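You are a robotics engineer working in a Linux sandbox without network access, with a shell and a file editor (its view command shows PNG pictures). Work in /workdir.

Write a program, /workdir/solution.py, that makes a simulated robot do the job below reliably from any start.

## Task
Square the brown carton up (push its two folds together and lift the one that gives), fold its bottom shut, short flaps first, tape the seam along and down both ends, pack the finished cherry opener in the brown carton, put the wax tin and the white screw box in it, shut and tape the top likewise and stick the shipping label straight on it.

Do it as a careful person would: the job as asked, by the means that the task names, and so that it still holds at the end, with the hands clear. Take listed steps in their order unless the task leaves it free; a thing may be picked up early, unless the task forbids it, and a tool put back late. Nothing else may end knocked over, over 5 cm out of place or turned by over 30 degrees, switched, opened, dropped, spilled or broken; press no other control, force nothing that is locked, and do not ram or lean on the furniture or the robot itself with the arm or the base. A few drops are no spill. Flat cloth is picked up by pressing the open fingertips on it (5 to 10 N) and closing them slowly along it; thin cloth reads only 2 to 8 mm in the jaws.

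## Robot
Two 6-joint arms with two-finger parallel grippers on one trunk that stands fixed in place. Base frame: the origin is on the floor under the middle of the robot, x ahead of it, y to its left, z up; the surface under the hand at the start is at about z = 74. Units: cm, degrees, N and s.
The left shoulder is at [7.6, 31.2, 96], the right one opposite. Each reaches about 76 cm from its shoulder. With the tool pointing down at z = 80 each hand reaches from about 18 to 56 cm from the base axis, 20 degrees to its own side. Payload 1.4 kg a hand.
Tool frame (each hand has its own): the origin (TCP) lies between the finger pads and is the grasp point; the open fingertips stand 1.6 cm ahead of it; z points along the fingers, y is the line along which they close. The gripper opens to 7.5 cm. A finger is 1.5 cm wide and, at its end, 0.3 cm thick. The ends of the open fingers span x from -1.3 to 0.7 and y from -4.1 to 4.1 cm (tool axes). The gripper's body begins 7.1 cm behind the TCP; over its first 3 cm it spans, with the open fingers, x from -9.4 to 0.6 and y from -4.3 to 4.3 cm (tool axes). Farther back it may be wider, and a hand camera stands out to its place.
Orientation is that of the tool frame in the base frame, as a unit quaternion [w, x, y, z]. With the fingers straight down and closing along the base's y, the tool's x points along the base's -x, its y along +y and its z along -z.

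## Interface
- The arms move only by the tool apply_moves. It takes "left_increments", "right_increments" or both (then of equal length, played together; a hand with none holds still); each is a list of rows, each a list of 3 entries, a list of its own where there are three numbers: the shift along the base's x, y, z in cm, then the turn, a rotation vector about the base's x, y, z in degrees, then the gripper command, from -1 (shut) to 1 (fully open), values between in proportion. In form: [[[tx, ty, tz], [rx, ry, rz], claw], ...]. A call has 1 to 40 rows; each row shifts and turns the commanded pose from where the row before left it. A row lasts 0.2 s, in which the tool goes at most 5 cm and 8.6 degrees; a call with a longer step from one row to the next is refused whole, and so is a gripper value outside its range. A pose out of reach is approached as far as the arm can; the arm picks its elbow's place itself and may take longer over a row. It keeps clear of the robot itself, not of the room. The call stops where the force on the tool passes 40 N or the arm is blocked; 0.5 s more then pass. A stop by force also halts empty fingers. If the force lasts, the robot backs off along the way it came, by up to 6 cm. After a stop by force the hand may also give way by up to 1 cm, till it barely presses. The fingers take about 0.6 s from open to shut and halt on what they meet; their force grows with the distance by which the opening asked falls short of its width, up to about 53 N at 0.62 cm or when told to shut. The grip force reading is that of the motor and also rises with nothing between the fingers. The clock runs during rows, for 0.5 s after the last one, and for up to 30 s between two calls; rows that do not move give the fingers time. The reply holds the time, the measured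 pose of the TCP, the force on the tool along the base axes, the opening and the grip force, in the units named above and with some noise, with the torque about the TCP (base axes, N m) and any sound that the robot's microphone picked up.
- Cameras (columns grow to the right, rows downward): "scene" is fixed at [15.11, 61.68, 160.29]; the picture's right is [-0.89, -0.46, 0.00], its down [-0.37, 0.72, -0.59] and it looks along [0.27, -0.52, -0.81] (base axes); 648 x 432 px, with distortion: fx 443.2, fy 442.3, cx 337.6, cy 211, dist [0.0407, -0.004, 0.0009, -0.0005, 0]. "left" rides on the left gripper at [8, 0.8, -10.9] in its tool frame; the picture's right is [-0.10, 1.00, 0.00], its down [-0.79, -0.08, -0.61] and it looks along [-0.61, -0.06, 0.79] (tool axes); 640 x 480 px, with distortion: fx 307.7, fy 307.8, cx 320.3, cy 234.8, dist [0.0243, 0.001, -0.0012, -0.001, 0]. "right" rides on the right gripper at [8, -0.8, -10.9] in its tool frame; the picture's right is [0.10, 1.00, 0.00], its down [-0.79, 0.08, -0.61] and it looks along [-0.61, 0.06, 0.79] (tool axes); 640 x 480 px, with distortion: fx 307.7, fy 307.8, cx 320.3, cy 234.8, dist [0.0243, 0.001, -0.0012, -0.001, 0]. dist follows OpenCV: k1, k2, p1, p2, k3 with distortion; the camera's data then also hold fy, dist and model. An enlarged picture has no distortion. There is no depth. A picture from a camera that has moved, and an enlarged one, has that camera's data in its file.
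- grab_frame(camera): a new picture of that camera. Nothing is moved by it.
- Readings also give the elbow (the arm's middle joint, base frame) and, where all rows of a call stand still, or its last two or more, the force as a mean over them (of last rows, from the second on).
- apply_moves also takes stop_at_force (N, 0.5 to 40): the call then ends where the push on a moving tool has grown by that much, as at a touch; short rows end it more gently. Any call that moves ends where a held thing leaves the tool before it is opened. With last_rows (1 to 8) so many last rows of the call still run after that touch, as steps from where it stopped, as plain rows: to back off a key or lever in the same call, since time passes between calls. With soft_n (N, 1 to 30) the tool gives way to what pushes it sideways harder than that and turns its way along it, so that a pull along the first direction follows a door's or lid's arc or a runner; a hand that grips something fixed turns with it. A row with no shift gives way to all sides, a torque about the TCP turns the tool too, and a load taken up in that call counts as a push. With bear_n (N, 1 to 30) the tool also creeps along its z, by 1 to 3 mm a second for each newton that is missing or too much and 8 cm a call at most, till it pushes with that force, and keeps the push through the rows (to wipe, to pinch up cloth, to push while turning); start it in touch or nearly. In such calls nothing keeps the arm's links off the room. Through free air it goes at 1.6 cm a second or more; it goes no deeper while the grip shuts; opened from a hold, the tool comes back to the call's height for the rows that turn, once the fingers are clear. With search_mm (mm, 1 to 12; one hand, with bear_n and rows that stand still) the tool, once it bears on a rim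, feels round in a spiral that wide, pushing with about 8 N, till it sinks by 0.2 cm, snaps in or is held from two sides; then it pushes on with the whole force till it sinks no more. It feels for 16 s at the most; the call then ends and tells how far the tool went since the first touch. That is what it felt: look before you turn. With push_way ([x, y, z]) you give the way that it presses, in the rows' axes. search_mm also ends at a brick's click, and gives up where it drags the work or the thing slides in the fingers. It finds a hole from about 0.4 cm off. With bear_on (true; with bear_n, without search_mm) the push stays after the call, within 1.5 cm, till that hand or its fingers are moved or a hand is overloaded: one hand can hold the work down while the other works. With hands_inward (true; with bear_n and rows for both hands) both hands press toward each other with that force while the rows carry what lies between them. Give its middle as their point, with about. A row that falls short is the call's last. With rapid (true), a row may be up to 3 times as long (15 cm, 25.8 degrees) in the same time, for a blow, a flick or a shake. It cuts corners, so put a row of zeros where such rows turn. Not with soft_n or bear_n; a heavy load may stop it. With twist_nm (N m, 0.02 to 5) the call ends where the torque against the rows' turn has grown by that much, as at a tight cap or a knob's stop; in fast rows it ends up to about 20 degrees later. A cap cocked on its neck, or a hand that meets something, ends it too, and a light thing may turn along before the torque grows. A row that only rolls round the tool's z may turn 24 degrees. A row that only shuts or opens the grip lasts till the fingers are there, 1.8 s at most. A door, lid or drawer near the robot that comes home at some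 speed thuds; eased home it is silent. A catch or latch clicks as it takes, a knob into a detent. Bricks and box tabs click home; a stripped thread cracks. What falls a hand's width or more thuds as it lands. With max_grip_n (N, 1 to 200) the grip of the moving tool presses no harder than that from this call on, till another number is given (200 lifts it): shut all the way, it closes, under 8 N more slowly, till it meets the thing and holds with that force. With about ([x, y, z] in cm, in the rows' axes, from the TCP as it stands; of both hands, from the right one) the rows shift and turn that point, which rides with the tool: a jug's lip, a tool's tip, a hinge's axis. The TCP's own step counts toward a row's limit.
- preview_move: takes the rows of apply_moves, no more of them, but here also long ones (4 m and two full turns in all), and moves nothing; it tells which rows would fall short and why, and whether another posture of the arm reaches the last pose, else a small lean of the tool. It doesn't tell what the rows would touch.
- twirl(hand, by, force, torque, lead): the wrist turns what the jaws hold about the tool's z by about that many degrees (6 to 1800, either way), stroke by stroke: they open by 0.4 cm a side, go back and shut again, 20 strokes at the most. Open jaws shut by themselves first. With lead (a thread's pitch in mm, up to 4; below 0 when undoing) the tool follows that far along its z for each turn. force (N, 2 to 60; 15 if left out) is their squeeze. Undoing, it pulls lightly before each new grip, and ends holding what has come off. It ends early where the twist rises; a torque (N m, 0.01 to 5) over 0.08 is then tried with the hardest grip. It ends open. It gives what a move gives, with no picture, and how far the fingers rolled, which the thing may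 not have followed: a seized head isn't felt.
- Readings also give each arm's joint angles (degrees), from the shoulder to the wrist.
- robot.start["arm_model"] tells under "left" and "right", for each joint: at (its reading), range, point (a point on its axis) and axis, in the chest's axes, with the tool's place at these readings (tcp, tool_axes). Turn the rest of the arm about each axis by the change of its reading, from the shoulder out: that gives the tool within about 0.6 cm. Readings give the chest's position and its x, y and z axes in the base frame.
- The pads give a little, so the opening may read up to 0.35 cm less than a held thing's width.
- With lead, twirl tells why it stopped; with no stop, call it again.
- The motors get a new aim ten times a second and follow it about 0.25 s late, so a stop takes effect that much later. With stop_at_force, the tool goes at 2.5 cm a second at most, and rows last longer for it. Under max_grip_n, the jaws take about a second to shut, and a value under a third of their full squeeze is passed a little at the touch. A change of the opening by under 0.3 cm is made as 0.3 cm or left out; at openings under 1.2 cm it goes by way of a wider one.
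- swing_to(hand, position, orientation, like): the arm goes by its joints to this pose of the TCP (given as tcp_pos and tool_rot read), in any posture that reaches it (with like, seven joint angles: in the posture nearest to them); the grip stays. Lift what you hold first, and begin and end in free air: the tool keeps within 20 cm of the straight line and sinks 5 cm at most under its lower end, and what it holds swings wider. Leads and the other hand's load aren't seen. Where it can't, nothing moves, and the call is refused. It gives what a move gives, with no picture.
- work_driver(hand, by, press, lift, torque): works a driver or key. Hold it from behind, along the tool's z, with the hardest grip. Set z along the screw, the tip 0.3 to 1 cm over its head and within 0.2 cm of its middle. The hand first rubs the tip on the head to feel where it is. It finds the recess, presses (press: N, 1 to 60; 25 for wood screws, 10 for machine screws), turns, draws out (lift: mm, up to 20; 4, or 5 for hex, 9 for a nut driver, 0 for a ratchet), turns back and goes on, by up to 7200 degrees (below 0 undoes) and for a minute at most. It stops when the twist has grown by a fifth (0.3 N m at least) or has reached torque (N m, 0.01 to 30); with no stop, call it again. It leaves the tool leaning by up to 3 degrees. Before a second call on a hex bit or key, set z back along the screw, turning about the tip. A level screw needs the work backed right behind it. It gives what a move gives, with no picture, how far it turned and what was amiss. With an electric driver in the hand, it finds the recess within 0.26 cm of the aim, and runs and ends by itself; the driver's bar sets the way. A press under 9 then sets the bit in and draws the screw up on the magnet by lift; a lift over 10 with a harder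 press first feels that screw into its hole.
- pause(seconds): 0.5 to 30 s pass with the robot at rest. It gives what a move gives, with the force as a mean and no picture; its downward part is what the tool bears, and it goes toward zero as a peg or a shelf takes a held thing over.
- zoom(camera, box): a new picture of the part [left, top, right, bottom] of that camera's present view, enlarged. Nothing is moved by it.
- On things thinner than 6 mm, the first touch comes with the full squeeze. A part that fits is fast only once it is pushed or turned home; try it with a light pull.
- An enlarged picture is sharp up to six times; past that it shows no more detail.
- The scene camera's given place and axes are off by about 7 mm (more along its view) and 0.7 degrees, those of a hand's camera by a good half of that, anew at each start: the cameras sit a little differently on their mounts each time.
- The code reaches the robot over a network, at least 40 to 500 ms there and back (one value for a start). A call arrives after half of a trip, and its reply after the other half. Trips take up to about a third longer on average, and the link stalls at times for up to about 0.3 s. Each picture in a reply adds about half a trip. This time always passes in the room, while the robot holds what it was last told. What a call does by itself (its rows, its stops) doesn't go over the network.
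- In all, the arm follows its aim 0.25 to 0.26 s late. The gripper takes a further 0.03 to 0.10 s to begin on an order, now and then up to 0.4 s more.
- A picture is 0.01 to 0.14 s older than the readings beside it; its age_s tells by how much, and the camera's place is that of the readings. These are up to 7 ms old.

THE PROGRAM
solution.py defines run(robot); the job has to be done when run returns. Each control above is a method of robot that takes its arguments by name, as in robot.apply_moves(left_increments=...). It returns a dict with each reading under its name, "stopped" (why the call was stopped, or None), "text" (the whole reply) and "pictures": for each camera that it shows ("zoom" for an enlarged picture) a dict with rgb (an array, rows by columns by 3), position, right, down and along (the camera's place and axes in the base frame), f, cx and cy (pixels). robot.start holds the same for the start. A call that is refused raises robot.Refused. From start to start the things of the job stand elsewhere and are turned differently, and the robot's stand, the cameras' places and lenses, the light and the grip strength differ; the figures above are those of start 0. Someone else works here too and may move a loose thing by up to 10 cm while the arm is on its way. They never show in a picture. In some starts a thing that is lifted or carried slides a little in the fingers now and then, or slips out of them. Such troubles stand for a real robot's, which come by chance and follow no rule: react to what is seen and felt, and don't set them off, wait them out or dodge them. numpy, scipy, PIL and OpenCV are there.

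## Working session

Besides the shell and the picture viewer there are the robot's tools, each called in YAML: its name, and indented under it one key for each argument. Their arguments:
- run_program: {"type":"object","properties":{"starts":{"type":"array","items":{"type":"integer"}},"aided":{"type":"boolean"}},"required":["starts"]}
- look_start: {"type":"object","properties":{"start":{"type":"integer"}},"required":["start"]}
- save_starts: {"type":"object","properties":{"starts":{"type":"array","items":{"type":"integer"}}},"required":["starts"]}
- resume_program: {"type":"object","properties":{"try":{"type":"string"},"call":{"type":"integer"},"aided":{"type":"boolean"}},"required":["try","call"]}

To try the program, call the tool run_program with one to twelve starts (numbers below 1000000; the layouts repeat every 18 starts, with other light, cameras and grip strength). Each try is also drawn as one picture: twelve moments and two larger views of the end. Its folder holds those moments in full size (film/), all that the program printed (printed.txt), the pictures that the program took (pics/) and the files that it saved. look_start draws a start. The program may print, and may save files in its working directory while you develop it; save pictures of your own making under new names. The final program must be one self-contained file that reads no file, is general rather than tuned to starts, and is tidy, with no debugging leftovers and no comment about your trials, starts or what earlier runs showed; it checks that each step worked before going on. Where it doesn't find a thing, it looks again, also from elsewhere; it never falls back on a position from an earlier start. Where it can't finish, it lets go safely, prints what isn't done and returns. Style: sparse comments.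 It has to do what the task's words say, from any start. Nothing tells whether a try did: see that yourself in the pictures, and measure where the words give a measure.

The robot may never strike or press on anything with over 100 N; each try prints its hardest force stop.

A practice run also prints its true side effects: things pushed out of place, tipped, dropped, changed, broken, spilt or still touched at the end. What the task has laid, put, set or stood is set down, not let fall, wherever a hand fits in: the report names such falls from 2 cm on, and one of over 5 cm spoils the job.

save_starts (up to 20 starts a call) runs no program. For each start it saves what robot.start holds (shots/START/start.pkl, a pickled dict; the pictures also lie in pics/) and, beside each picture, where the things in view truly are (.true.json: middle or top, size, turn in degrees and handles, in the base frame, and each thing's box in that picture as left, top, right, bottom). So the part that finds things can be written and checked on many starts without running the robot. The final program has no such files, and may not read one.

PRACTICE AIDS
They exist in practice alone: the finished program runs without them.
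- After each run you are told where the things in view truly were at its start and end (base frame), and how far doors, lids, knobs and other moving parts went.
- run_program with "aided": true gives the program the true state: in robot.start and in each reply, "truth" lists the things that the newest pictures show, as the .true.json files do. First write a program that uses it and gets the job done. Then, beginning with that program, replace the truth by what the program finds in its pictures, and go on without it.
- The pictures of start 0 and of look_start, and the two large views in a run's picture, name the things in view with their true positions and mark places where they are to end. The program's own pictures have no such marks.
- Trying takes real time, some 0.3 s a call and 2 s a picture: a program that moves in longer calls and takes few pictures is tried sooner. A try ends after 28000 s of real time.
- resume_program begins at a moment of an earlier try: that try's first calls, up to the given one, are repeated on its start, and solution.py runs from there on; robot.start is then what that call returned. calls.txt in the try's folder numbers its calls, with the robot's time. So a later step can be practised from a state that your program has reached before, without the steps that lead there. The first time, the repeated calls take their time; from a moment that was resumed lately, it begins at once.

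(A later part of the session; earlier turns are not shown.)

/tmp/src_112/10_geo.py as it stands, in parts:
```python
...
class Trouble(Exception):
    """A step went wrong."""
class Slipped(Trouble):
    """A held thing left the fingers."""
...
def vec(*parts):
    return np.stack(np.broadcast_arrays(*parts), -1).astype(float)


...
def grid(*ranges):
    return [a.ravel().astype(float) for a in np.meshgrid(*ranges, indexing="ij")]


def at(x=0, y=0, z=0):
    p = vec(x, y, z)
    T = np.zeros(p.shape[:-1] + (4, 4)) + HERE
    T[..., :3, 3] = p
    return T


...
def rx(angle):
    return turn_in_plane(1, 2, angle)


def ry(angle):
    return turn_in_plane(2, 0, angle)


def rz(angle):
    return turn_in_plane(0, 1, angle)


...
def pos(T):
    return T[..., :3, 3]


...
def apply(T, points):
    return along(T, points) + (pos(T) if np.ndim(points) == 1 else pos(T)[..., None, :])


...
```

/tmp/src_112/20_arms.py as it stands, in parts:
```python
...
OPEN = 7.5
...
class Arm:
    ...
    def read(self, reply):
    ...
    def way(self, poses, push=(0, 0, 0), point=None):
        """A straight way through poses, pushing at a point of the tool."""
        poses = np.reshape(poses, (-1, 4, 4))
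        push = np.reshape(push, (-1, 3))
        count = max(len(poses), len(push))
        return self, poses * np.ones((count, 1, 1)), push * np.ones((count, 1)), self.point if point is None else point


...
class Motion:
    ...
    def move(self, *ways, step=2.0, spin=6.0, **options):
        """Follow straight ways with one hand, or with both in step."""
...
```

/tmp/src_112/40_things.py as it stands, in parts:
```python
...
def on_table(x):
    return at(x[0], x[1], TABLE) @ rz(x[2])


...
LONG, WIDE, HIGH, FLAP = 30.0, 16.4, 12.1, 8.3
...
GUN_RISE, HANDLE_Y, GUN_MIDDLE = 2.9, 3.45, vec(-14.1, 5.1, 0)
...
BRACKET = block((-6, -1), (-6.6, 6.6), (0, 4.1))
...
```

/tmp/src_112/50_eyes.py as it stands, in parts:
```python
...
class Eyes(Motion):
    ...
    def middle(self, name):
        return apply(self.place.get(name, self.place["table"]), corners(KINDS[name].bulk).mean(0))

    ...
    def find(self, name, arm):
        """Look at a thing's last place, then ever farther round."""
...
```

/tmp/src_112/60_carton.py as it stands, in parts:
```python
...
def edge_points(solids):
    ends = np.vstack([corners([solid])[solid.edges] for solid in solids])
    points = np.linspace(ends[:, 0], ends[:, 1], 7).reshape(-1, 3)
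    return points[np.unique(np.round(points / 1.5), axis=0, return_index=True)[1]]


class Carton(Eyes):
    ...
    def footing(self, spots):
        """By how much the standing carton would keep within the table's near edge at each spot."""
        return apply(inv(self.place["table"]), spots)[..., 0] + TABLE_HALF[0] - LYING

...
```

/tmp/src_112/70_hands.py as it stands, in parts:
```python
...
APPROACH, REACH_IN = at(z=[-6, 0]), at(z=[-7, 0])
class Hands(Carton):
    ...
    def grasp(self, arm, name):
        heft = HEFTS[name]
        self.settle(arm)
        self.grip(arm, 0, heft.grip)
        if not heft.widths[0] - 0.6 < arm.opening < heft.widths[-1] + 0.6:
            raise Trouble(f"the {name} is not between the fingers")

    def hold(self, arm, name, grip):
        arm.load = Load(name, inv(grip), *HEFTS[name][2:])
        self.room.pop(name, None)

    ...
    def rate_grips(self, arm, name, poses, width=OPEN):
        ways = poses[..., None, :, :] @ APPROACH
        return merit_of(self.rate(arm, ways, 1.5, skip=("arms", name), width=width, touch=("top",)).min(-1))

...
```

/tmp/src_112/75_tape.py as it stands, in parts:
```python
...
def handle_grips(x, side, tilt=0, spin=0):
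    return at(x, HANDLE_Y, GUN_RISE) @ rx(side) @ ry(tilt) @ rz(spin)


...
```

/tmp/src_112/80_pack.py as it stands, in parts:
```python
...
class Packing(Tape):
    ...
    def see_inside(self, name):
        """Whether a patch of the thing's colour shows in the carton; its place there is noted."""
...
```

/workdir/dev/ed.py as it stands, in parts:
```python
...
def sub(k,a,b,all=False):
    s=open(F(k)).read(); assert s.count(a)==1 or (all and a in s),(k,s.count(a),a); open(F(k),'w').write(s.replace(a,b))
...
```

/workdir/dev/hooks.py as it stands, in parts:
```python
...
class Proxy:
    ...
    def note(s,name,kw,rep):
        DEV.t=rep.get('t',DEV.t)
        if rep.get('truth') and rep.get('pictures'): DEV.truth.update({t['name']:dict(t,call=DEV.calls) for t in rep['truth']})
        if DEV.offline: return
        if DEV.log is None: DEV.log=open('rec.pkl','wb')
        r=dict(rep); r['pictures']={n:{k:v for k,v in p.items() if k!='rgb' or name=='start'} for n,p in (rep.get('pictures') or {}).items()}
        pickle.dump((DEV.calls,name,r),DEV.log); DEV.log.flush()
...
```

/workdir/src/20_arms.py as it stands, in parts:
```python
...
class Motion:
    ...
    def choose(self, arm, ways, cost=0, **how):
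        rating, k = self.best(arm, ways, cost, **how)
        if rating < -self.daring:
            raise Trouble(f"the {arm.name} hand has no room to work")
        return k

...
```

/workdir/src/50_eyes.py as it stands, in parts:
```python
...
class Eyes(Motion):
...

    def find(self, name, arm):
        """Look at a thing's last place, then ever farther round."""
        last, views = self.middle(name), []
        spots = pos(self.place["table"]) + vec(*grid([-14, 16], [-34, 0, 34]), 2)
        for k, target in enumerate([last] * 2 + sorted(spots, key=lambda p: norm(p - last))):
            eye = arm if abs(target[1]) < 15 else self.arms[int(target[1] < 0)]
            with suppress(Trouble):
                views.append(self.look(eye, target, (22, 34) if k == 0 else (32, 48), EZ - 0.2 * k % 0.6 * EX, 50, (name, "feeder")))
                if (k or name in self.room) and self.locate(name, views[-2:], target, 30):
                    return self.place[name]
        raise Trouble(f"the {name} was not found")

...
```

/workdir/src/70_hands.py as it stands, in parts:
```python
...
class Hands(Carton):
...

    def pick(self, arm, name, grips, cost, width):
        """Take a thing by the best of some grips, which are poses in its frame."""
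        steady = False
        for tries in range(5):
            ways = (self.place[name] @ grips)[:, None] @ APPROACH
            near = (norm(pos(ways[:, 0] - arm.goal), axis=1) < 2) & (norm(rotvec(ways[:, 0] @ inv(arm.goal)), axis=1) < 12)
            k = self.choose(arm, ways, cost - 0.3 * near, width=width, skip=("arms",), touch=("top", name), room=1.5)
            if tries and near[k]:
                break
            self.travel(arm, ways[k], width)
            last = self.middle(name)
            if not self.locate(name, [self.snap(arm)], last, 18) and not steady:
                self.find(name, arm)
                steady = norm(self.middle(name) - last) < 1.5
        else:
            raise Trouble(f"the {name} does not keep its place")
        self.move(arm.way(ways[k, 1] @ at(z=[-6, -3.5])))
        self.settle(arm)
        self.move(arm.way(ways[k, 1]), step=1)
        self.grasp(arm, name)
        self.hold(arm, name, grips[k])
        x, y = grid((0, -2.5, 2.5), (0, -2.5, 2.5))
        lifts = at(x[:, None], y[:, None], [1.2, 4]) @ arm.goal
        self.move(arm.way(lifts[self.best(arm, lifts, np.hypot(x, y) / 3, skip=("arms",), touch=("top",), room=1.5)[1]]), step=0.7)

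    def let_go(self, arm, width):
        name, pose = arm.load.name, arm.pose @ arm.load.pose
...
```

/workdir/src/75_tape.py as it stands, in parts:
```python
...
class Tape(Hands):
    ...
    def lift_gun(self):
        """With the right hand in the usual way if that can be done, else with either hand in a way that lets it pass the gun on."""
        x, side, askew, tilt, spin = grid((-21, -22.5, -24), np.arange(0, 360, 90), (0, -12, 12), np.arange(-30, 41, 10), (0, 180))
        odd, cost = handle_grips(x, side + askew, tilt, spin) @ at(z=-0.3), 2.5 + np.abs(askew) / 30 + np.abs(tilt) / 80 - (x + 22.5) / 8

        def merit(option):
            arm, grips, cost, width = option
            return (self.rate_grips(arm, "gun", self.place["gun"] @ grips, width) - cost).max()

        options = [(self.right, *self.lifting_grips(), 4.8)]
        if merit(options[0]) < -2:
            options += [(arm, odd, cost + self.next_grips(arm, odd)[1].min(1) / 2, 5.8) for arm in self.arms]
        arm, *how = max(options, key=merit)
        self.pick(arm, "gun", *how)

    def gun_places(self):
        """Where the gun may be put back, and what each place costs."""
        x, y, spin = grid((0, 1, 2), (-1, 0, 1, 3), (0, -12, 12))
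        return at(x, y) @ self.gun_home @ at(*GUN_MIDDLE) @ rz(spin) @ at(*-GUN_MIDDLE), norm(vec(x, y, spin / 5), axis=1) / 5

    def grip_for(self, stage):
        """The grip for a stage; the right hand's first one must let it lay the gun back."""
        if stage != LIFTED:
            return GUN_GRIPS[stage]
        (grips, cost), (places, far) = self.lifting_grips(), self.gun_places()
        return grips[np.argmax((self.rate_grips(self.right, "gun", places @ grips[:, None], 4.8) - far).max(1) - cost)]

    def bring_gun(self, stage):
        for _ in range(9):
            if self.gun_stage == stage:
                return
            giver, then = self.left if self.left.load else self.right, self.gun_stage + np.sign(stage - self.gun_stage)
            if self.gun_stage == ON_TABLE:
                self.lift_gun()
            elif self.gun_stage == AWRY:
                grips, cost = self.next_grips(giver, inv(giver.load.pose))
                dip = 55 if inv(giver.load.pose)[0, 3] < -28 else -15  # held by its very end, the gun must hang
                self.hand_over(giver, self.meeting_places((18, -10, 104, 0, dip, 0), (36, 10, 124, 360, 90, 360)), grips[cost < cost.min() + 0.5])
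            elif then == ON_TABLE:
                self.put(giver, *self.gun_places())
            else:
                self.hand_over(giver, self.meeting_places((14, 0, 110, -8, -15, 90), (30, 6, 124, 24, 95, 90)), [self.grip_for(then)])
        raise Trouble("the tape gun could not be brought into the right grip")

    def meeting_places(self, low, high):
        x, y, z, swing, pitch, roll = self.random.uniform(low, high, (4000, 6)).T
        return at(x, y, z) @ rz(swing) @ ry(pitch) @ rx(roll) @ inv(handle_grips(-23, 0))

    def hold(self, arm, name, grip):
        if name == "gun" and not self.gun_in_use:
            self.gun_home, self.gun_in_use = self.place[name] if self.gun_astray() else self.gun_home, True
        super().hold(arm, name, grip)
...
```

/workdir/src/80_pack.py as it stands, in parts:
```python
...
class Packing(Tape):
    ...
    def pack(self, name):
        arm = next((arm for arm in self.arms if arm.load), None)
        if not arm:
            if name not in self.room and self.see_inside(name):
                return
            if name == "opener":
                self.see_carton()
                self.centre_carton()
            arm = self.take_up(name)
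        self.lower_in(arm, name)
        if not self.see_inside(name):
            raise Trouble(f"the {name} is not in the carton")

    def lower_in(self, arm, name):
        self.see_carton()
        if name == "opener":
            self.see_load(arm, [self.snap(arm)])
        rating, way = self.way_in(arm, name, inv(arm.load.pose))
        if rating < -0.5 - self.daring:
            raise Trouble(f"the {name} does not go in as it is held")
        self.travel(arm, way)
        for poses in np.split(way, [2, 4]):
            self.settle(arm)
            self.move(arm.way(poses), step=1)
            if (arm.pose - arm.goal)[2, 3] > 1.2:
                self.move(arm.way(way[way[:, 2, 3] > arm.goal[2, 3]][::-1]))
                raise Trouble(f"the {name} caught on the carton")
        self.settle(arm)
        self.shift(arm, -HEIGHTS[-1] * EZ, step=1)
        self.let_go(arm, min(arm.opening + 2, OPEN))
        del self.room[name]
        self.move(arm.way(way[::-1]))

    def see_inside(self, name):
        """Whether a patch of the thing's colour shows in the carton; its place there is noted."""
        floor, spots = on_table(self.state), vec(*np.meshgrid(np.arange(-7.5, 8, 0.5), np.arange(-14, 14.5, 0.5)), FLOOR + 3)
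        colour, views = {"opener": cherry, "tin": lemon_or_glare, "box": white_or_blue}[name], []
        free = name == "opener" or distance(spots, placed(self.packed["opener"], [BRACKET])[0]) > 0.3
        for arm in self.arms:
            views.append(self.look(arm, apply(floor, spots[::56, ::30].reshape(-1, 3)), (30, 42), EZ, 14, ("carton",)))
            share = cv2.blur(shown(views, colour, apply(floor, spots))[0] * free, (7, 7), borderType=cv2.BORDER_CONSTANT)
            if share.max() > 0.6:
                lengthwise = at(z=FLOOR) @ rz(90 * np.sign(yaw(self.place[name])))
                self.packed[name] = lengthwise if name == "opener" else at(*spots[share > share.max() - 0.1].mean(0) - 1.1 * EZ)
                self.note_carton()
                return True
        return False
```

```bash
cd /workdir && cat src/10_geo.py; cat dev/t2.py; cat dev/ckpt.py; cat dev/build.py; cat dev/ed.py
```

```text
"""Squares, packs, tapes and labels a carton. Units: cm, degrees, N. Poses are 4x4 matrices or stacks of them."""
import re
import time
from collections import namedtuple
from contextlib import suppress
from copy import copy
from functools import cache

import cv2
import numpy as np
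from numpy.linalg import inv, norm
from scipy.spatial.transform import Rotation


class Trouble(Exception):
    """A step went wrong."""


class Slipped(Trouble):
    """A held thing left the fingers."""


# ---------------------------------------------------------------- geometry

EX, EY, EZ = np.eye(3)
HERE = np.eye(4)


def vec(*parts):
    return np.stack(np.broadcast_arrays(*parts), -1).astype(float)


def unit(v):
    return v / (norm(v, axis=-1, keepdims=True) + 1e-12)


def ramp(x, low, high):
    return np.clip((x - low) / (high - low), 0, 1)


def sincos(angle):
    return np.sin(np.radians(angle)), np.cos(np.radians(angle))


def grid(*ranges):
    return [a.ravel().astype(float) for a in np.meshgrid(*ranges, indexing="ij")]


def at(x=0, y=0, z=0):
    p = vec(x, y, z)
    T = np.zeros(p.shape[:-1] + (4, 4)) + HERE
    T[..., :3, 3] = p
    return T


def turn_in_plane(i, j, angle):
    s, c = sincos(angle)
    T = np.zeros(np.shape(angle) + (4, 4)) + HERE
    T[..., i, i], T[..., j, j], T[..., j, i], T[..., i, j] = c, c, s, -s
    return T


def rx(angle):
    return turn_in_plane(1, 2, angle)


def ry(angle):
    return turn_in_plane(2, 0, angle)


def rz(angle):
    return turn_in_plane(0, 1, angle)


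def turn(rotvec):
    T = np.zeros(np.shape(rotvec)[:-1] + (4, 4)) + HERE
    T[..., :3, :3] = Rotation.from_rotvec(np.radians(rotvec)).as_matrix()
    return T


def rotvec(T):
    return np.degrees(Rotation.from_matrix(T[..., :3, :3]).as_rotvec())


def pos(T):
    return T[..., :3, 3]


def yaw(T):
    return np.degrees(np.arctan2(-T[..., 0, 1], T[..., 1, 1]))


def along(T, vectors):
    return vectors @ np.swapaxes(T[..., :3, :3], -1, -2)


def apply(T, points):
    return along(T, points) + (pos(T) if np.ndim(points) == 1 else pos(T)[..., None, :])


def between(A, B, shares):
    T = turn(np.outer(shares, rotvec(B @ inv(A)))) @ A
    T[:, :3, 3] = pos(A) + np.outer(shares, pos(B) - pos(A))
    return T


Solid = namedtuple("Solid", "frame corners edges")


def prism(outline, low, high, frame=HERE):
    n = len(outline)
    rims = [(k + i, k + (i + 1) % n) for k in (0, n) for i in range(n)]
    corners = np.array([[*p, z] for z in (low, high) for p in outline], float)
    return Solid(frame, corners, np.array(rims + [(i, i + n) for i in range(n)]))


def block(xs, ys, zs, frame=HERE):
    return prism([(xs[0], ys[0]), (xs[1], ys[0]), (xs[1], ys[1]), (xs[0], ys[1])], *zs, frame)


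def drum(x, y, radius, low, high, sides=20):
    return prism(vec(*sincos(np.arange(sides) * 360 / sides)) * radius + (x, y), low, high)


def placed(T, solids):
    return [Solid(T @ s.frame, s.corners, s.edges) for s in solids]


def corners(solids):
    return np.vstack([apply(s.frame, s.corners) for s in solids])


def distance(points, solid):
    """Signed distance to the solid's bounding box."""
    low, high = solid.corners.min(0), solid.corners.max(0)
    d = np.abs((points - pos(solid.frame)) @ solid.frame[:3, :3] - (low + high) / 2) - (high - low) / 2
    deepest = np.maximum(np.maximum(d[..., 0], d[..., 1]), d[..., 2])
    return np.sqrt(np.maximum(d, 0) ** 2 @ np.ones(3)) + np.minimum(deepest, 0)


def behind(points, eye, solid):
    """Whether the solid's bounding box hides each point from the eye."""
    points, eye = apply(inv(solid.frame), points), apply(inv(solid.frame), eye)
    cuts = np.array([(bound - points) / (eye - points + 1e-9) for bound in (solid.corners.min(0), solid.corners.max(0))])
    return np.maximum(cuts.min(0).max(-1), 0.02) < cuts.max(0).min(-1)
exec(open('/workdir/dev/mock.py').read())
def desc(a):
    g=inv(a.load.pose); return f'{a.name[0]}({g[0,3]:.0f} z{ints(g[:3,2]*9)} x{g[0,0]:.0f})'
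@wrap(Job,'meeting')
def _(go,s,*a): r=go(); s.mm=max(getattr(s,'mm',-9),r[0]); return r
@wrap(Job,'hand_over')
def _(go,s,g,*a): s.mm=-9; go(); LOG.append(f'>{s.mm:.2f} {desc(s.other(g))}')
@wrap(Job,'pick')
def _(go,s,a,*r): go(); LOG.append('pick '+desc(a))
def choose(s,arm,ways,cost=0,old=Motion.choose,**how):
    k=old(s,arm,ways,cost,**how)
    if s.best(arm,ways,cost,**how)[0]<-.2: raise Trouble('no room')
    return k
Motion.choose=choose
N=[0]
def f(j):
    N[0]+=1; R=np.random.RandomState(N[0]+100*KS[0])
    for a in j.arms: a.base=at(-.7); a.idle=True
    j.turns=R.choice([1,-1]); j.sealed=j.turns<0; j.state[3:]=90,53,95,53,95; j.note_carton(slice(3),j.best_spot(WORK_SPOT,j.turns))
    if j.sealed:
        for n in('opener','tin','box'): del j.room[n]
    j.gun_home=j.place['gun']; j.gun_in_use=True; del j.room['gun']
    while True:
        k=R.choice([0,0,2,4,4,6]); p=vec(R.uniform(25,50),R.uniform(-40,35),R.uniform(0,360)); P=on_table(p)@at(*-GUN_MIDDLE)@GUN_LAYS[k]; E=edge_points(placed(P,KINDS['gun'].bulk))
        if j.gap(E,())>.5 and j.footing(E).min()>-LYING-2: break
    j.note('gun',P); LOG.append(f'lay{k//2} {ints(p)}:')
    j.bring_gun(FOR_LEFT); j.bring_gun(ON_TABLE); LOG.append(j.gun_astray())
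WARN=0;trial(f,KS)
"""ckpt.py run start step call newstep: make a checkpoint in the middle of a step (file stepNN.pkl, runs `step` again)"""
exec(open('/workdir/dev/lib.py').read())
r,s,k,c,n=map(int,sys.argv[1:]); j=restore(r,s,k); say=lambda *a: None
old=Motion.take
def take(self,rep,*a):
    old(self,rep,*a)
    if next(x[0] for x in self.robot.r.R if x[1]!="grab_frame")>c: raise SystemExit
Motion.take=take
try: j.work(k)
except SystemExit: pass
Motion.take=old
pickle.dump((k,c,freeze(j)),open(rundir(r,s)+f'/step{n:02d}.pkl','wb')); print([(a.load and a.load.name,a.opening) for a in j.arms])
"""build.py [final] [extra.py ...] [from=RUN:START:STEP] [stop=K] [v]"""
import sys,glob,pickle,base64,zlib,os
src=''.join(open(f).read() for f in sorted(glob.glob('/workdir/src/[0-9]*.py')))
A=sys.argv[1:]
if 'final' not in A:
    src="import os; os.environ['OPENBLAS_NUM_THREADS']='1'; "+src+open('/workdir/dev/hooks.py').read()
    if os.path.exists('/workdir/dev/probes.py'): src+=open('/workdir/dev/probes.py').read()
    for a in A:
        if a.endswith('.py'): src+=open('/workdir/dev/'+a).read()
        if a=='v': src+='DEV.verbose=True\n'
        if a.startswith('stop='): src+=f'DEV.stop={a[5:]}\n'
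        if a.startswith('from='):
            r,s,k=a[5:].split(':'); d=f'{int(r):03d}_start{s}'; st=pickle.load(open(f'/workdir/runs/{d}/step{int(k):02d}.pkl','rb'))
            src+=f'DEV.resume=pickle.loads(zlib.decompress(base64.b64decode({base64.b64encode(zlib.compress(pickle.dumps(st)))!r})))\n'; print('resume',d,'call',st[1])
compile(src,'s','exec'); open('/workdir/solution.py','w').write(src); print(len(src.splitlines()),'lines')
import subprocess
r=subprocess.run(['/workdir/dev/py','-c','''
import runpy,ast,builtins
G=runpy.run_path("/workdir/solution.py"); T=ast.parse(open("/workdir/solution.py").read())
N=list(ast.walk(T))
known=set(G)|set(dir(builtins))|{n.id for n in N if isinstance(n,ast.Name) and not isinstance(n.ctx,ast.Load)}|{n.arg for n in N if isinstance(n,ast.arg)}|{getattr(n,"name",0) for n in N}
bad={n.id for n in N if isinstance(n,ast.Name)}-known
A={n.attr for n in N if isinstance(n,ast.Attribute) and isinstance(n.ctx,ast.Store)}|set(dir(G["Job"]))|set(dir(G["Arm"]))|set(dir(G["View"]))
bad|={n.attr for n in N if isinstance(n,ast.Attribute) and getattr(n.value,"id",0) in("self","arm")}-A
if bad: print("UNDEFINED",bad)
'''],capture_output=True,text=True); print((r.stdout+r.stderr)[-600:],end='')
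import glob
def F(k): return glob.glob(f'/workdir/src/{k}_*.py')[0] if isinstance(k,int) else '/workdir/dev/'+k
def sub(k,a,b,all=False):
    s=open(F(k)).read(); assert s.count(a)==1 or (all and a in s),(k,s.count(a),a); open(F(k),'w').write(s.replace(a,b))
def redef(k,name,text):
    """replace a def (method or function) by name"""
    import re
    s=open(F(k)).read(); m=re.search(r'^( *)def '+name+r'\(.*\n(?:(?:\1 +.*)?\n)*',s,re.M); assert m,name
    old=m.group(0); tail=old[len(old.rstrip('\n')):]
    open(F(k),'w').write(s[:m.start()]+(text.strip('\n')+tail if text else '')+s[m.end():])
```

```bash
cd /workdir && cat dev/mock.py; cat dev/lib.py | head -80; grep -n "def gap" -A12 src/60_carton.py; grep -n "def footing" -A10 src/60_carton.py; grep -n "def edge_points" -A6 src/*.py; cat dev/x.py; cat dev/both
```

```text
exec(open('/workdir/dev/lib.py').read())
DEV.offline=True; say=lambda *a: None
class Mock:
    def __init__(s):
        s.P={n:links(k,vec(5+5*k,-25,95,55,0,0))[-1] for n,k in(('left',1),('right',-1))}; s.w={'left':7.5,'right':7.5}; s.rows=s.thick=0; s.job=None; s.start=s.rep(); s.worst=(9,)
    def rep(s):
        r=dict(stopped=None,text='',pictures={})
        for n,P in s.P.items():
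            q=Rotation.from_matrix(P[:3,:3]).as_quat(); r[n+'_tool_rot']=[q[3],*q[:3]]; r[n+'_tcp_pos']=pos(P); r[n+'_opening']=s.w[n]
            r['pictures'][n]=dict(f=307,cx=4,cy=3,rgb=np.zeros((6,8,3),np.uint8),position=apply(P,vec(8,0,-10.9)),right=along(P,EY),along=along(P,vec(-.61,0,.79)))
        return r
    def apply_moves(s,**k):
        for a in s.job.arms:
            s.P[a.name]=a.goal; s.w[a.name]=max(a.width,HEFTS[a.load.name].widths[0] if a.load else s.thick)
        s.rows+=max(len(v) for n,v in k.items() if 'incr' in n)+3; return dict(s.rep(),sent=[a.goal for a in s.job.arms],heard='rip')
    def pause(s,**k): return s.rep()
def world(k):
    T=layout(k); W={}
    def F(n): return on_table((*T[n]['centre'][:2],T[n]['yaw']))
    g=F('blue tape gun')
    W['table']=g@rz(-10)@at(11.1,36.85); W['gun']=g@at(14.1,-5.1)
    W['leaflet']=F('leaflet')@rz(90)@at(-9.65) if 'leaflet' in T else g@rz(-10)@at(23,36)
    W['opener']=F('finished cherry opener')@rz(180); W['tin']=F('wax tin'); W['label']=F('shipping label')@rz(90); W['box']=F('white screw box')
    c=T['brown carton']; return W,vec(*apply(on_table((*c['centre'][:2],c['yaw']+90)),-8.2*EY)[:2],c['yaw']+90)
LOG=[]
def mock(k):
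    r=Mock(); j=r.job=DEV.job=Job(r); W,c=world(k)
    for n,P in W.items(): j.note(n,P)
    j.room['top']=[TABLE_TOP]; j.room['feeder']=placed(W['label'],[FEEDER]); j.state=np.r_[c,FLAT,0,0,0,0]; j.note_carton(); j.home=W['gun']
    return j
Job.snap=lambda s,a: None
Job.fit_carton=lambda s,v,state,turns,*a,**k: (state.copy(),1)
Job.locate=lambda s,*a,**k: True
Job.see_load=lambda s,*a: None
Job.see_label=lambda s: True
Mock.Refused=KeyError
def _grasp(s,arm,name,old=Job.grasp):
    s.robot.thick=HEFTS[name].widths[0]; old(s,arm,name); s.robot.thick=0
Job.grasp=_grasp
def shown(v,c,p): return np.zeros(p.shape[:-1])+(np.arange(len(p))<2)[:,None],np.ones(p.shape[:-1])
@wrap(Job,'hand_over')
def _(go,s,g,*a):
    go(); t=s.other(g); r=s.rate(t,t.goal[None],skip=('arms',))[0]
    if r<WARN or os.environ.get('HO'): LOG.append(f'ho{r:.1f} {ints(t.q)}')
@wrap(Job,'carry')
def _(go,s,spot,turns):
    r,ways=s.plan_carry(s.state[:3],spot,turns)
    if r<WARN: LOG.append(f'carry{r:.1f}'+''.join(why(s,a,P,push=F,skip=('carton','arms'),width=OPEN) for a,P,F in ways))
    go()
def choose(s,arm,ways,cost=0,**how):
    r,k=s.best(arm,ways,cost,**how); name=sys._getframe(1).f_code.co_name
    if r<WARN: LOG.append(f'{name}:{arm.name[0]}{r:.1f}'+why(s,arm,ways[k],**how))
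    return k
def why(s,arm,P,skip=(),room=2.5,push=0*EZ,point=TIP,**how):
    P=P.reshape(-1,4,4); q,m=arm.solve(P,push,point); c={n:s.clearance(arm,q,skip=[x for x in list(s.room)+['arms'] if x!=n],**how)/room for n in ['self']+list(s.room)+['arms'] if n not in skip}; c['joint']=m/12
    n=min(c,key=lambda n:c[n].min()); i=c[n].argmin(); return f'({n}@{i}'+(f' q{np.minimum(q[i]-JOINT_LOW,JOINT_HIGH-q[i]).argmin()+1}' if n=='joint' else '')+')'
Motion.choose=choose; WARN=.5
_move=Motion.move
def move(s,*ways,**o):
    name=sys._getframe(1).f_code.co_name
    for a,P,F,p in ways:
        how=dict(skip=['carton','arms']+SKIP+(list(HEFTS) if name in('pick','grip','put') else []),touch=list(s.room),room=1.5,push=F,point=p); r=s.rate(a,P,**how).min()
        if r<WARN-.4: LOG.append(f'{name}>{a.name[0]}{r:.1f}'+why(s,a,P,**how))
    _move(s,*ways,**o)
Motion.move=move; SKIP=[]
def trial(f,ks=range(18)):
    for k in ks:
        j=mock(k); LOG.clear(); t=time.time()
        try: f(j)
        except Trouble as e: LOG.append(f'!! {e} '+'<'.join(x.name for x in traceback.extract_tb(e.__traceback__)[:1:-1]))
        print(k,' '.join(dict.fromkeys(map(str,LOG))),f'| {j.robot.rows*.2:.0f}s cpu{time.time()-t:.0f}',flush=True)
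KS=[int(a) for a in sys.argv[1:]] or range(18)
Job.sight_label=lambda s,a,p: p
import glob,pickle,json,sys,time,os
for _f in sorted(glob.glob(os.environ.get('SRC','/workdir/src')+'/[0-9]*.py')): exec(compile(open(_f).read(),_f,'exec'))
time.sleep=lambda t: None
np.set_printoptions(precision=2,suppress=True,linewidth=200)
def load(f):
    c=json.load(open(f[:-4]+'.json')); c['rgb']=cv2.imread(f)[...,::-1]; return c
def draw(v,solids,im=None,col=(255,0,255)):
    im=v.rgb.copy() if im is None else im
    cs,_=cv2.findContours(v.paint(solids).astype(np.uint8),cv2.RETR_LIST,cv2.CHAIN_APPROX_NONE); cv2.drawContours(im,cs,-1,col,1); return im
def mont(ims,cols=3,w=640,f='/workdir/dev/m.png',h=None):
    ims=[cv2.resize(i,(w,h or w*3//4),interpolation=cv2.INTER_AREA) for i in ims]
    while len(ims)%cols: ims.append(ims[0]*0)
    cv2.imwrite(f,np.vstack([np.hstack(ims[i:i+cols]) for i in range(0,len(ims),cols)])[...,::-1])
def layout(k):
    T={}
    for s in (k,k+18):
        for f in glob.glob(f'/workdir/shots/{s}/pics/*.true.json'):
            for t in json.load(open(f))['things']: T.setdefault(t['name'],t)
    if os.path.exists(f'/workdir/dev/truth{k}.json'):
        for n,t in json.load(open(f'/workdir/dev/truth{k}.json')).items(): T.setdefault(n,t)
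    return T
def hooks():
    for f in ('hooks.py','probes.py'):
        if os.path.exists('/workdir/dev/'+f): exec(compile(open('/workdir/dev/'+f).read(),f,'exec'),globals())
def records(d):
    R=[]; f=open(d+'/rec.pkl','rb')
    while True:
        try: c,n,r=pickle.load(f)
        except Exception: break
        if n=='sent': R[-1][2]['sent']=r
        else: R.append((c,n,r))
    files=sorted(glob.glob(d+'/pics/*.png'),key=lambda f:int(os.path.basename(f).split('_')[0])); P=[p for c,n,r in R[1:] for p in r['pictures'].values()]
    for p,f in zip(P,files[len(files)-len(P):]): p['file']=f
    return R
class Replay:
    Refused=KeyError
    def __init__(s,d,call=0): R=records(d); s.start=R[0][2]; s.R=[r for r in R[1:] if r[0]>call]; s.last=s.start
    def apply_moves(s,**k):
        if not s.R: raise SystemExit
        if s.R[0][1] in('apply_moves','pause','swing_to'): s.last=s.R.pop(0)[2]; return s.last
        return dict(s.last,stopped=None)
    pause=swing_to=apply_moves
    def grab_frame(s,camera,**k):
        while s.R and s.R[0][1] in('apply_moves','pause','swing_to'): DEV.job.take(dict(s.apply_moves(),stopped=None))
        if not s.R: raise SystemExit
        c,n,r=s.R.pop(0); DEV.calls=c-1
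        return dict(r,pictures={n:dict(p,rgb=cv2.imread(p['file'])[...,::-1]) for n,p in r['pictures'].items()})
def rundir(r,s): return f'/workdir/runs/{int(r):03d}_start{s}'
def restore(r,s,k):
    k,c,data=pickle.load(open(rundir(r,s)+f'/step{int(k):02d}.pkl','rb')); DEV.offline=True; DEV.calls=c; DEV.truth={}
    for cc,n,rep in records(rundir(r,s)):
        if cc<=c and rep.get('pictures'): DEV.truth.update({t['name']:dict(t,call=cc) for t in rep.get('truth') or []})
    DEV.job=thaw(data,Proxy(Replay(rundir(r,s),c))); return DEV.job
hooks()
def crop(v,solids,pad=1.25,out=400,over=None):
    uv=v.project(corners(solids)); c=(uv.min(0)+uv.max(0))/2; k=min(8,out/((uv.max(0)-uv.min(0))*(1,4/3)).max()/pad)
    import copy; w=copy.copy(v); o=vec(out/2,out*3/8)-c*k
    w.rgb=cv2.warpAffine(v.rgb,np.array([[k,0,o[0]],[0,k,o[1]]]),(out,out*3//4)); w.f=v.f*k; w.mid=v.mid*k+o; w.rim=w.rgb[...,0]>0; im=None
    for s,col in zip([solids] if over is None else over,[(255,0,255),(0,255,0),(255,0,0),(0,255,255)]*9): im=draw(w,s,im,col)
    return w.rgb if im is None else im
def visible(v,solids): return (sample(v.hidden,v.project(corners(solids)),1.)==0).mean()
def cal(s): return thaw(open(f'/tmp/cal{s}.pkl','rb').read(),None)
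STARTS=(0,1,2,3,4,5,7,10,11,13,15,16)
def gather(r,s,k,upto=9999):
    """replay a step and keep every view, with copies of the job's state at that time"""
    import copy
    global say
    j=restore(r,s,k); V={}; old=Job.snap; keep=say; say=lambda *a: None
    def snap(s,a):
        v=old(s,a); V[DEV.calls]=v; v.place=dict(s.place); v.state=None if s.state is None else s.state.copy(); v.turns=s.turns; v.loads=[(a.pose,a.load) for a in s.arms]; v.truth=dict(DEV.truth)
        if DEV.calls>=upto: raise SystemExit
        return v
    Job.snap=snap
    try: j.work(k)
    except SystemExit: pass
    Job.snap=old; say=keep; return j,V
def rectify(v,T,xs,ys,k=20,step=2):
    X,Y=np.meshgrid(np.arange(*xs,1/k),np.arange(ys[1],ys[0],-1/k)); im=sample(v.rgb,v.project(apply(T,vec(X,Y,0)))).astype(np.uint8).copy()
    for x in range(xs[0],xs[1],step):
        for y in range(ys[0],ys[1],step): cv2.circle(im,((x-xs[0])*k,(ys[1]-y)*k),2 if x%10==0 and y%10==0 else 1,(255,255,0) if x*y==0 else (255,0,0),-1)
125:    def gap(self, points, skip=("carton",)):
126-        """The least gap between each stack of points and what stands on or over the table."""
127-        solids = [PLATFORM] + [s for name, parts in self.room.items() if name not in ("top", *skip) for s in parts]
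128-        return np.min([distance(points, solid).min(-1) for solid in solids], 0)
129-
130-    def footing(self, spots):
131-        """By how much the standing carton would keep within the table's near edge at each spot."""
132-        return apply(inv(self.place["table"]), spots)[..., 0] + TABLE_HALF[0] - LYING
133-
134-    def fold_pose(self, arm, frame, shear, gap=0, fork=FORK):
135-        """The left fingertips on the lower fold, which is the frame's origin; the right ones on the fold that rises."""
136-        if arm is self.left:
137-            slant = np.interp(shear, (20, 95, 120), (22, 35, 58))
130:    def footing(self, spots):
131-        """By how much the standing carton would keep within the table's near edge at each spot."""
132-        return apply(inv(self.place["table"]), spots)[..., 0] + TABLE_HALF[0] - LYING
133-
134-    def fold_pose(self, arm, frame, shear, gap=0, fork=FORK):
135-        """The left fingertips on the lower fold, which is the frame's origin; the right ones on the fold that rises."""
136-        if arm is self.left:
137-            slant = np.interp(shear, (20, 95, 120), (22, 35, 58))
138-            return frame @ at(0, 0.3 + gap, 0.15 + 0.7 * ramp(shear, 25, 50)) @ rx(-slant) @ DOWN @ BY_TIP
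139-        s, c = sincos(shear)
140-        fold = frame @ at(0, -LONG - WIDE * c - gap, BOARD + WIDE * s - (0 if fork else 0.7))
src/60_carton.py:20:def edge_points(solids):
src/60_carton.py-21-    ends = np.vstack([corners([solid])[solid.edges] for solid in solids])
src/60_carton.py-22-    points = np.linspace(ends[:, 0], ends[:, 1], 7).reshape(-1, 3)
src/60_carton.py-23-    return points[np.unique(np.round(points / 1.5), axis=0, return_index=True)[1]]
src/60_carton.py-24-
src/60_carton.py-25-
src/60_carton.py-26-class Carton(Eyes):
once(11)
#!/bin/bash
cd /workdir; dev/py $1 0 1 2 3 4 5 6 7 8 > /tmp/o1 2>&1 & dev/py $1 9 10 11 12 13 14 15 16 17 > /tmp/o2 2>&1; wait; cat /tmp/o1 /tmp/o2
```

```bash
cd /workdir && cat > /tmp/e1.py <<'EOF'
exec(open('/workdir/dev/ed.py').read())
sub(10,'''class Slipped(Trouble):
    """A held thing left the fingers."""
''','''class Slipped(Trouble):
    """A held thing left the fingers."""


class NoRoom(Trouble):
    """None of a hand's ways is free and within its reach."""
''')
sub(20,'raise Trouble(f"the {arm.name} hand has no room to work")','raise NoRoom(f"the {arm.name} hand has no room to work")')
sub(50,'def find(self, name, arm):','def find(self, name, arm, most=8):')
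sub(50,'enumerate([last] * 2 + sorted(spots, key=lambda p: norm(p - last))):','enumerate([last, last, *sorted(spots, key=lambda p: norm(p - last))][:most]):')
sub(70,'''    def pick(self, arm, name, grips, cost, width):
        """Take a thing by the best of some grips, which are poses in its frame."""
''','''    def reach(self, arm, name, grips, cost, width):
        """Bring the open hand to the best of some grips, which are poses in a thing's frame, and return that grip."""
''')
sub(70,'''        self.move(arm.way(ways[k, 1]), step=1)
        self.grasp(arm, name)
        self.hold(arm, name, grips[k])
''','''        self.move(arm.way(ways[k, 1]), step=1)
        return grips[k]

    def pick(self, arm, name, *how):
        grip = self.reach(arm, name, *how)
        self.grasp(arm, name)
        self.hold(arm, name, grip)
''')
sub(75,'''        arm, *how = max(options, key=merit)
        self.pick(arm, "gun", *how)
''','''        arm, *how = max(options, key=merit)
        try:
            self.pick(arm, "gun", *how)
        except NoRoom:
            self.drag_gun()

    def slides(self):
        """Ways for the gun to slide over the table, and how well its handle can be reached after each."""
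        pose, nose, points = self.place["gun"], at(*pos(self.place["gun"])), edge_points(self.room["gun"])
        x, y, spin = (np.outer(a, np.arange(7) / 6) for a in grid(*[np.arange(-16, 17, 4)] * 2, np.arange(-60, 61, 15)))
        slides = at(x, y) @ nose @ rz(spin) @ inv(nose)
        gap = np.minimum(self.gap(apply(slides, points), ("gun",)), self.footing(apply(slides @ pose, GUN_MIDDLE)))
        ends = slides[:, -1:] @ pose @ handle_grips(-22.5, *grid(np.arange(0, 360, 90), (-10, 10), (0, 180)))
        merit = np.max([self.rate_grips(arm, "gun", ends, 5.8) for arm in self.arms], (0, 2)) - norm(vec(x, y, spin / 3)[:, -1], axis=1) / 30
        free = np.all(gap > np.minimum(gap[:, :1] - 0.3, 1.5), 1)
        return slides[free], merit[free]

    def drag_gun(self):
        """Draw the gun out by its nose when no hand can get at its handle."""
        side, askew, spin, tilt = grid(np.arange(0, 360, 90), (0, -25, 25), (0, 180), np.arange(-40, 41, 20))
        grips, cost = at(0, 1.2, GUN_RISE) @ rx(side) @ rz(spin + askew) @ ry(tilt) @ at(z=-1), np.hypot(askew, tilt) / 100
        slides, merits = self.slides()
        good, plans = np.argsort(merits)[-40:], []
        for arm in self.arms:
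            poses = self.place["gun"] @ grips
            pulls = np.minimum(self.rate_grips(arm, "gun", slides[good, ::3] @ poses[:, None, None]).min(2), merits[good]) - cost[:, None]
            k, n = np.unravel_index(pulls.argmax(), pulls.shape)
            plans.append((pulls[k, n], arm, grips[k], slides[good[n]]))
        merit, arm, grip, slide = max(plans, key=lambda plan: plan[0])
        if merit < -2:
            raise NoRoom("the tape gun lies where no hand can get at it")
        self.reach(arm, "gun", grip[None], 0, OPEN)
        self.grip(arm, 0, 200)
        self.move(arm.way(slide @ arm.goal), step=1, spin=3)
        self.grip(arm, OPEN)
        self.note("gun", slide[-1] @ self.place["gun"])
        self.move(arm.way(arm.goal @ APPROACH[0]))
        self.find("gun", arm)
''')
sub(80,'if name not in self.room and self.see_inside(name):','if name not in self.room and self.fell_inside(name):')
sub(80,'''    def lower_in(self, arm, name):''','''    def fell_inside(self, name):
        """Whether a lost thing lies in the carton; if it was lost beside it, the table there is searched first."""
        if np.any(np.abs(apply(inv(on_table(self.state)), self.middle(name))[:2]) > (WIDE / 2, LONG / 2)):
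            with suppress(Trouble):
                self.find(name, self.left, 2)
        return name not in self.room and self.see_inside(name)

    def lower_in(self, arm, name):''')
sub(80,'''[BRACKET])[0]) > 0.3
''','''[BRACKET])[0]) > 0.3
        if name == "box" and norm(pos(inv(floor) @ self.place["box"] - self.packed["tin"])[:2]) > 3:
            free &= norm((spots - pos(self.packed["tin"]))[..., :2], axis=-1) > 3  # the tin's lid may glare white
''')
EOF
python3 /tmp/e1.py; grep -n "def note_carton" -A22 src/60_carton.py; grep -n "def search" -A32 src/30_vision.py; cat dev/hooks.py | head -90
```

```text
42:    def note_carton(self, part=slice(0), value=0):
43-        self.state[part] = value
44-        self.room["carton"] = self.standing(self.state, self.turns)
45-        for name, pose in self.packed.items():
46-            self.room["carton"] += placed(on_table(self.state) @ pose, KINDS[name].bulk)
47-
48-    @property
49-    def mouth(self):
50-        """The middle of the upper end, at the long flaps' hinges."""
51-        return on_table(self.state) @ at(z=RISE[self.turns] + HIGH / 2)
52-
53-    def long_flap(self, side):
54-        return 5 + side * self.turns
55-
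56-    def flap_angle(self, views, solids, flap, expected):
57-        """The angle at which a flap's rim lies best on the edges of brown patches."""
58-        own, end, length = solids[3 * (flap - 4) + 1 + self.sealed], 2 * self.sealed - 1, (LONG, WIDE)[flap % 2]
59-        rim = np.vstack([vec(FLAP, np.linspace(0.8, length - 0.8, 20)), vec(*grid(np.linspace(3, 7.6, 6), (0.15, length - 0.15)))])
60-        angles = np.arange(-6, 103, 3)
61-        frames = own.frame @ ry(end * (expected - angles))
62-        rim, face = (apply(frames, vec(end * p[:, 0], p[:, 1], 0)) for p in (rim, np.clip(rim, 0.8, (FLAP - 0.7, length - 0.8))))
63-        total, count = 0, 0
64-        for view in views:
162:def search(views, colour, solids, height, xs, ys, yaws, taken=(), count=3, cell=0.5):
163-    """The likeliest places (x, y, yaw) of a shape whose section at this height has a colour."""
164-    X, Y = np.meshgrid(np.arange(*xs, cell), np.arange(*ys, cell))
165-    score, seen = shown(views, colour, vec(X, Y, height))
166-    for solid in taken:
167-        score[distance(vec(X, Y, np.c_[[0.5, 3]][..., None] + TABLE), solid).min(0) < 0.7] = 0
168-    plan = ((score - 0.4) * (seen > 0)).astype(np.float32)
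169-    half = int(norm(corners(solids)[:, :2], axis=1).max() / cell) + 5
170-    matches = []
171-    for angle in yaws:
172-        shape = np.zeros((2 * half + 1,) * 2, np.float32)
173-        for solid in placed(rz(angle), solids):
174-            cv2.fillConvexPoly(shape, cv2.convexHull(np.round(corners([solid])[:, :2] / cell + half).astype(np.int32)), 1)
175-        ring = cv2.dilate(shape, np.ones((9, 9), np.uint8)) - cv2.dilate(shape, np.ones((3, 3), np.uint8))
176-        matches.append(cv2.filter2D(plan, -1, shape / shape.sum() - 0.7 * ring / ring.sum(), borderType=cv2.BORDER_CONSTANT))
177-    best, angles = np.max(matches, 0), np.argmax(matches, 0)
178-    places = []
179-    for _ in range(count):
180-        k = best.argmax()
181-        places.append(vec(X.flat[k], Y.flat[k], yaws[angles.flat[k]]))
182-        best[np.hypot(X - X.flat[k], Y - Y.flat[k]) < 4] = -9
183-    return places


# ======================= development hooks =======================
import pickle, io, time, base64, zlib, traceback, sys, os
cv2.setNumThreads(1)
np.set_printoptions(precision=1,suppress=True,linewidth=250)
class DEV: calls=0; resume=None; truth={}; job=None; log=None; t=0; stop=None; verbose=False; offline=False; start=None; t0=time.process_time()
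def say(*a): print(' '.join(' '.join(str(round(float(x),2)) if isinstance(x,(float,np.floating)) else str(x) for x in a).split()).replace('[ ','['),flush=True)
def freeze(job):
    G=globals()
    class P(pickle.Pickler):
        def persistent_id(s,o):
            if o is job.robot: return 'robot'
            n=getattr(o,'__name__',None) if callable(o) else None
            if n and G.get(n) is o: return n
    f=io.BytesIO(); P(f).dump(job); return f.getvalue()
def thaw(data,robot):
    class U(pickle.Unpickler):
        def persistent_load(s,n): return robot if n=='robot' else globals()[n]
    job=U(io.BytesIO(data)).load(); keep=Eyes.__init__; Eyes.__init__=lambda s,r: None
    job.__dict__={**Job(robot).__dict__,**job.__dict__}; Eyes.__init__=keep
    if job.gun_home is None: job.gun_home=HERE
    job.__dict__.setdefault('failures',0)
    return job
class Proxy:
    def __init__(s,robot): s.r=robot; s.start=robot.start; s.Refused=robot.Refused; s.note('start',{},robot.start)
    def note(s,name,kw,rep):
        DEV.t=rep.get('t',DEV.t)
        if rep.get('truth') and rep.get('pictures'): DEV.truth.update({t['name']:dict(t,call=DEV.calls) for t in rep['truth']})
        if DEV.offline: return
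        if DEV.log is None: DEV.log=open('rec.pkl','wb')
        r=dict(rep); r['pictures']={n:{k:v for k,v in p.items() if k!='rgb' or name=='start'} for n,p in (rep.get('pictures') or {}).items()}
        pickle.dump((DEV.calls,name,r),DEV.log); DEV.log.flush()
    def __getattr__(s,name):
        f=getattr(s.r,name)
        def g(**kw):
            rep=f(**kw); DEV.calls+=1; s.note(name,kw,rep); return rep
        return g
_take=Motion.take
def take(self,reply,*a):
    if 'sent' in reply:
        for b,s in zip(self.arms,reply["sent"]): b.sent=s
    if not DEV.offline: pickle.dump((DEV.calls,'sent',[a.sent for a in self.arms]),DEV.log)
    h=reply.get('heard')
    if a and a[0] and 'blocked' in (reply['stopped'] or ''): say(f'#{DEV.calls} droop',reply['stopped'].split('(')[1][0])
    elif reply['stopped'] or (h and str(h)!='rip') or 'out of reach' in reply['text']:
        say(f'#{DEV.calls}',(reply['stopped'] or '')[:70],h or '','REACH' if 'out of reach' in reply['text'] else '','<'.join(f'{f.name}' for f in traceback.extract_stack()[-3:-7:-1]))
    _take(self,reply,*a)
    if DEV.verbose: say(f'#{DEV.calls}',*[x for a in self.arms for x in (a.name[0],apply(a.pose,a.point),'e',apply(a.pose,a.point)-apply(a.goal,a.point),'F',a.felt().round(0),a.opening)],h or '')
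Motion.take=take
_attempt=Job.attempt
def checkpoint(self,k):
    if not DEV.offline: pickle.dump((k,DEV.calls,freeze(self)),open(f'step{k:02d}.pkl','wb'))
_work,_steps=Job.work,Job.steps
def work(self,first=0):
    DEV.k=first; Job.steps=lambda s: _steps(s)[first:]
    try: _work(self)
    finally: Job.steps=_steps
if 'first' not in _work.__code__.co_varnames: Job.work=work
def attempt(self,*a):
    k,step=a if len(a)==2 else (DEV.k,a[0]); DEV.k=k+1
    checkpoint(self,k)
    if DEV.stop is not None and k>=DEV.stop: say('halt at',k,f'#{DEV.calls} t{DEV.t:.0f} cpu{time.process_time()-DEV.t0:.0f}'); raise SystemExit
    say(f'== {k} {_steps(self)[k][0]} #{DEV.calls} t{DEV.t:.0f} cpu{time.process_time()-DEV.t0:.0f}')
    _attempt(self,*(k,step)[Job.work is work:])
    if k==len(_steps(self))-1: checkpoint(self,k+1); say(f'== end #{DEV.calls} t{DEV.t:.0f} cpu{time.process_time()-DEV.t0:.0f}')
Job.attempt=attempt
def run(robot):
    try:
        if DEV.resume:
            k,DEV.calls,data=DEV.resume; DEV.job=job=thaw(data,Proxy(robot))
        else: k=0; DEV.job=job=Job(Proxy(robot))
        if DEV.start: k=DEV.start(job,k)
        if k is not None: job.work(k)
    except SystemExit: pass
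    except Exception: print(traceback.format_exc()[-1500:])
    if not DEV.offline: print(' '*2500)
```

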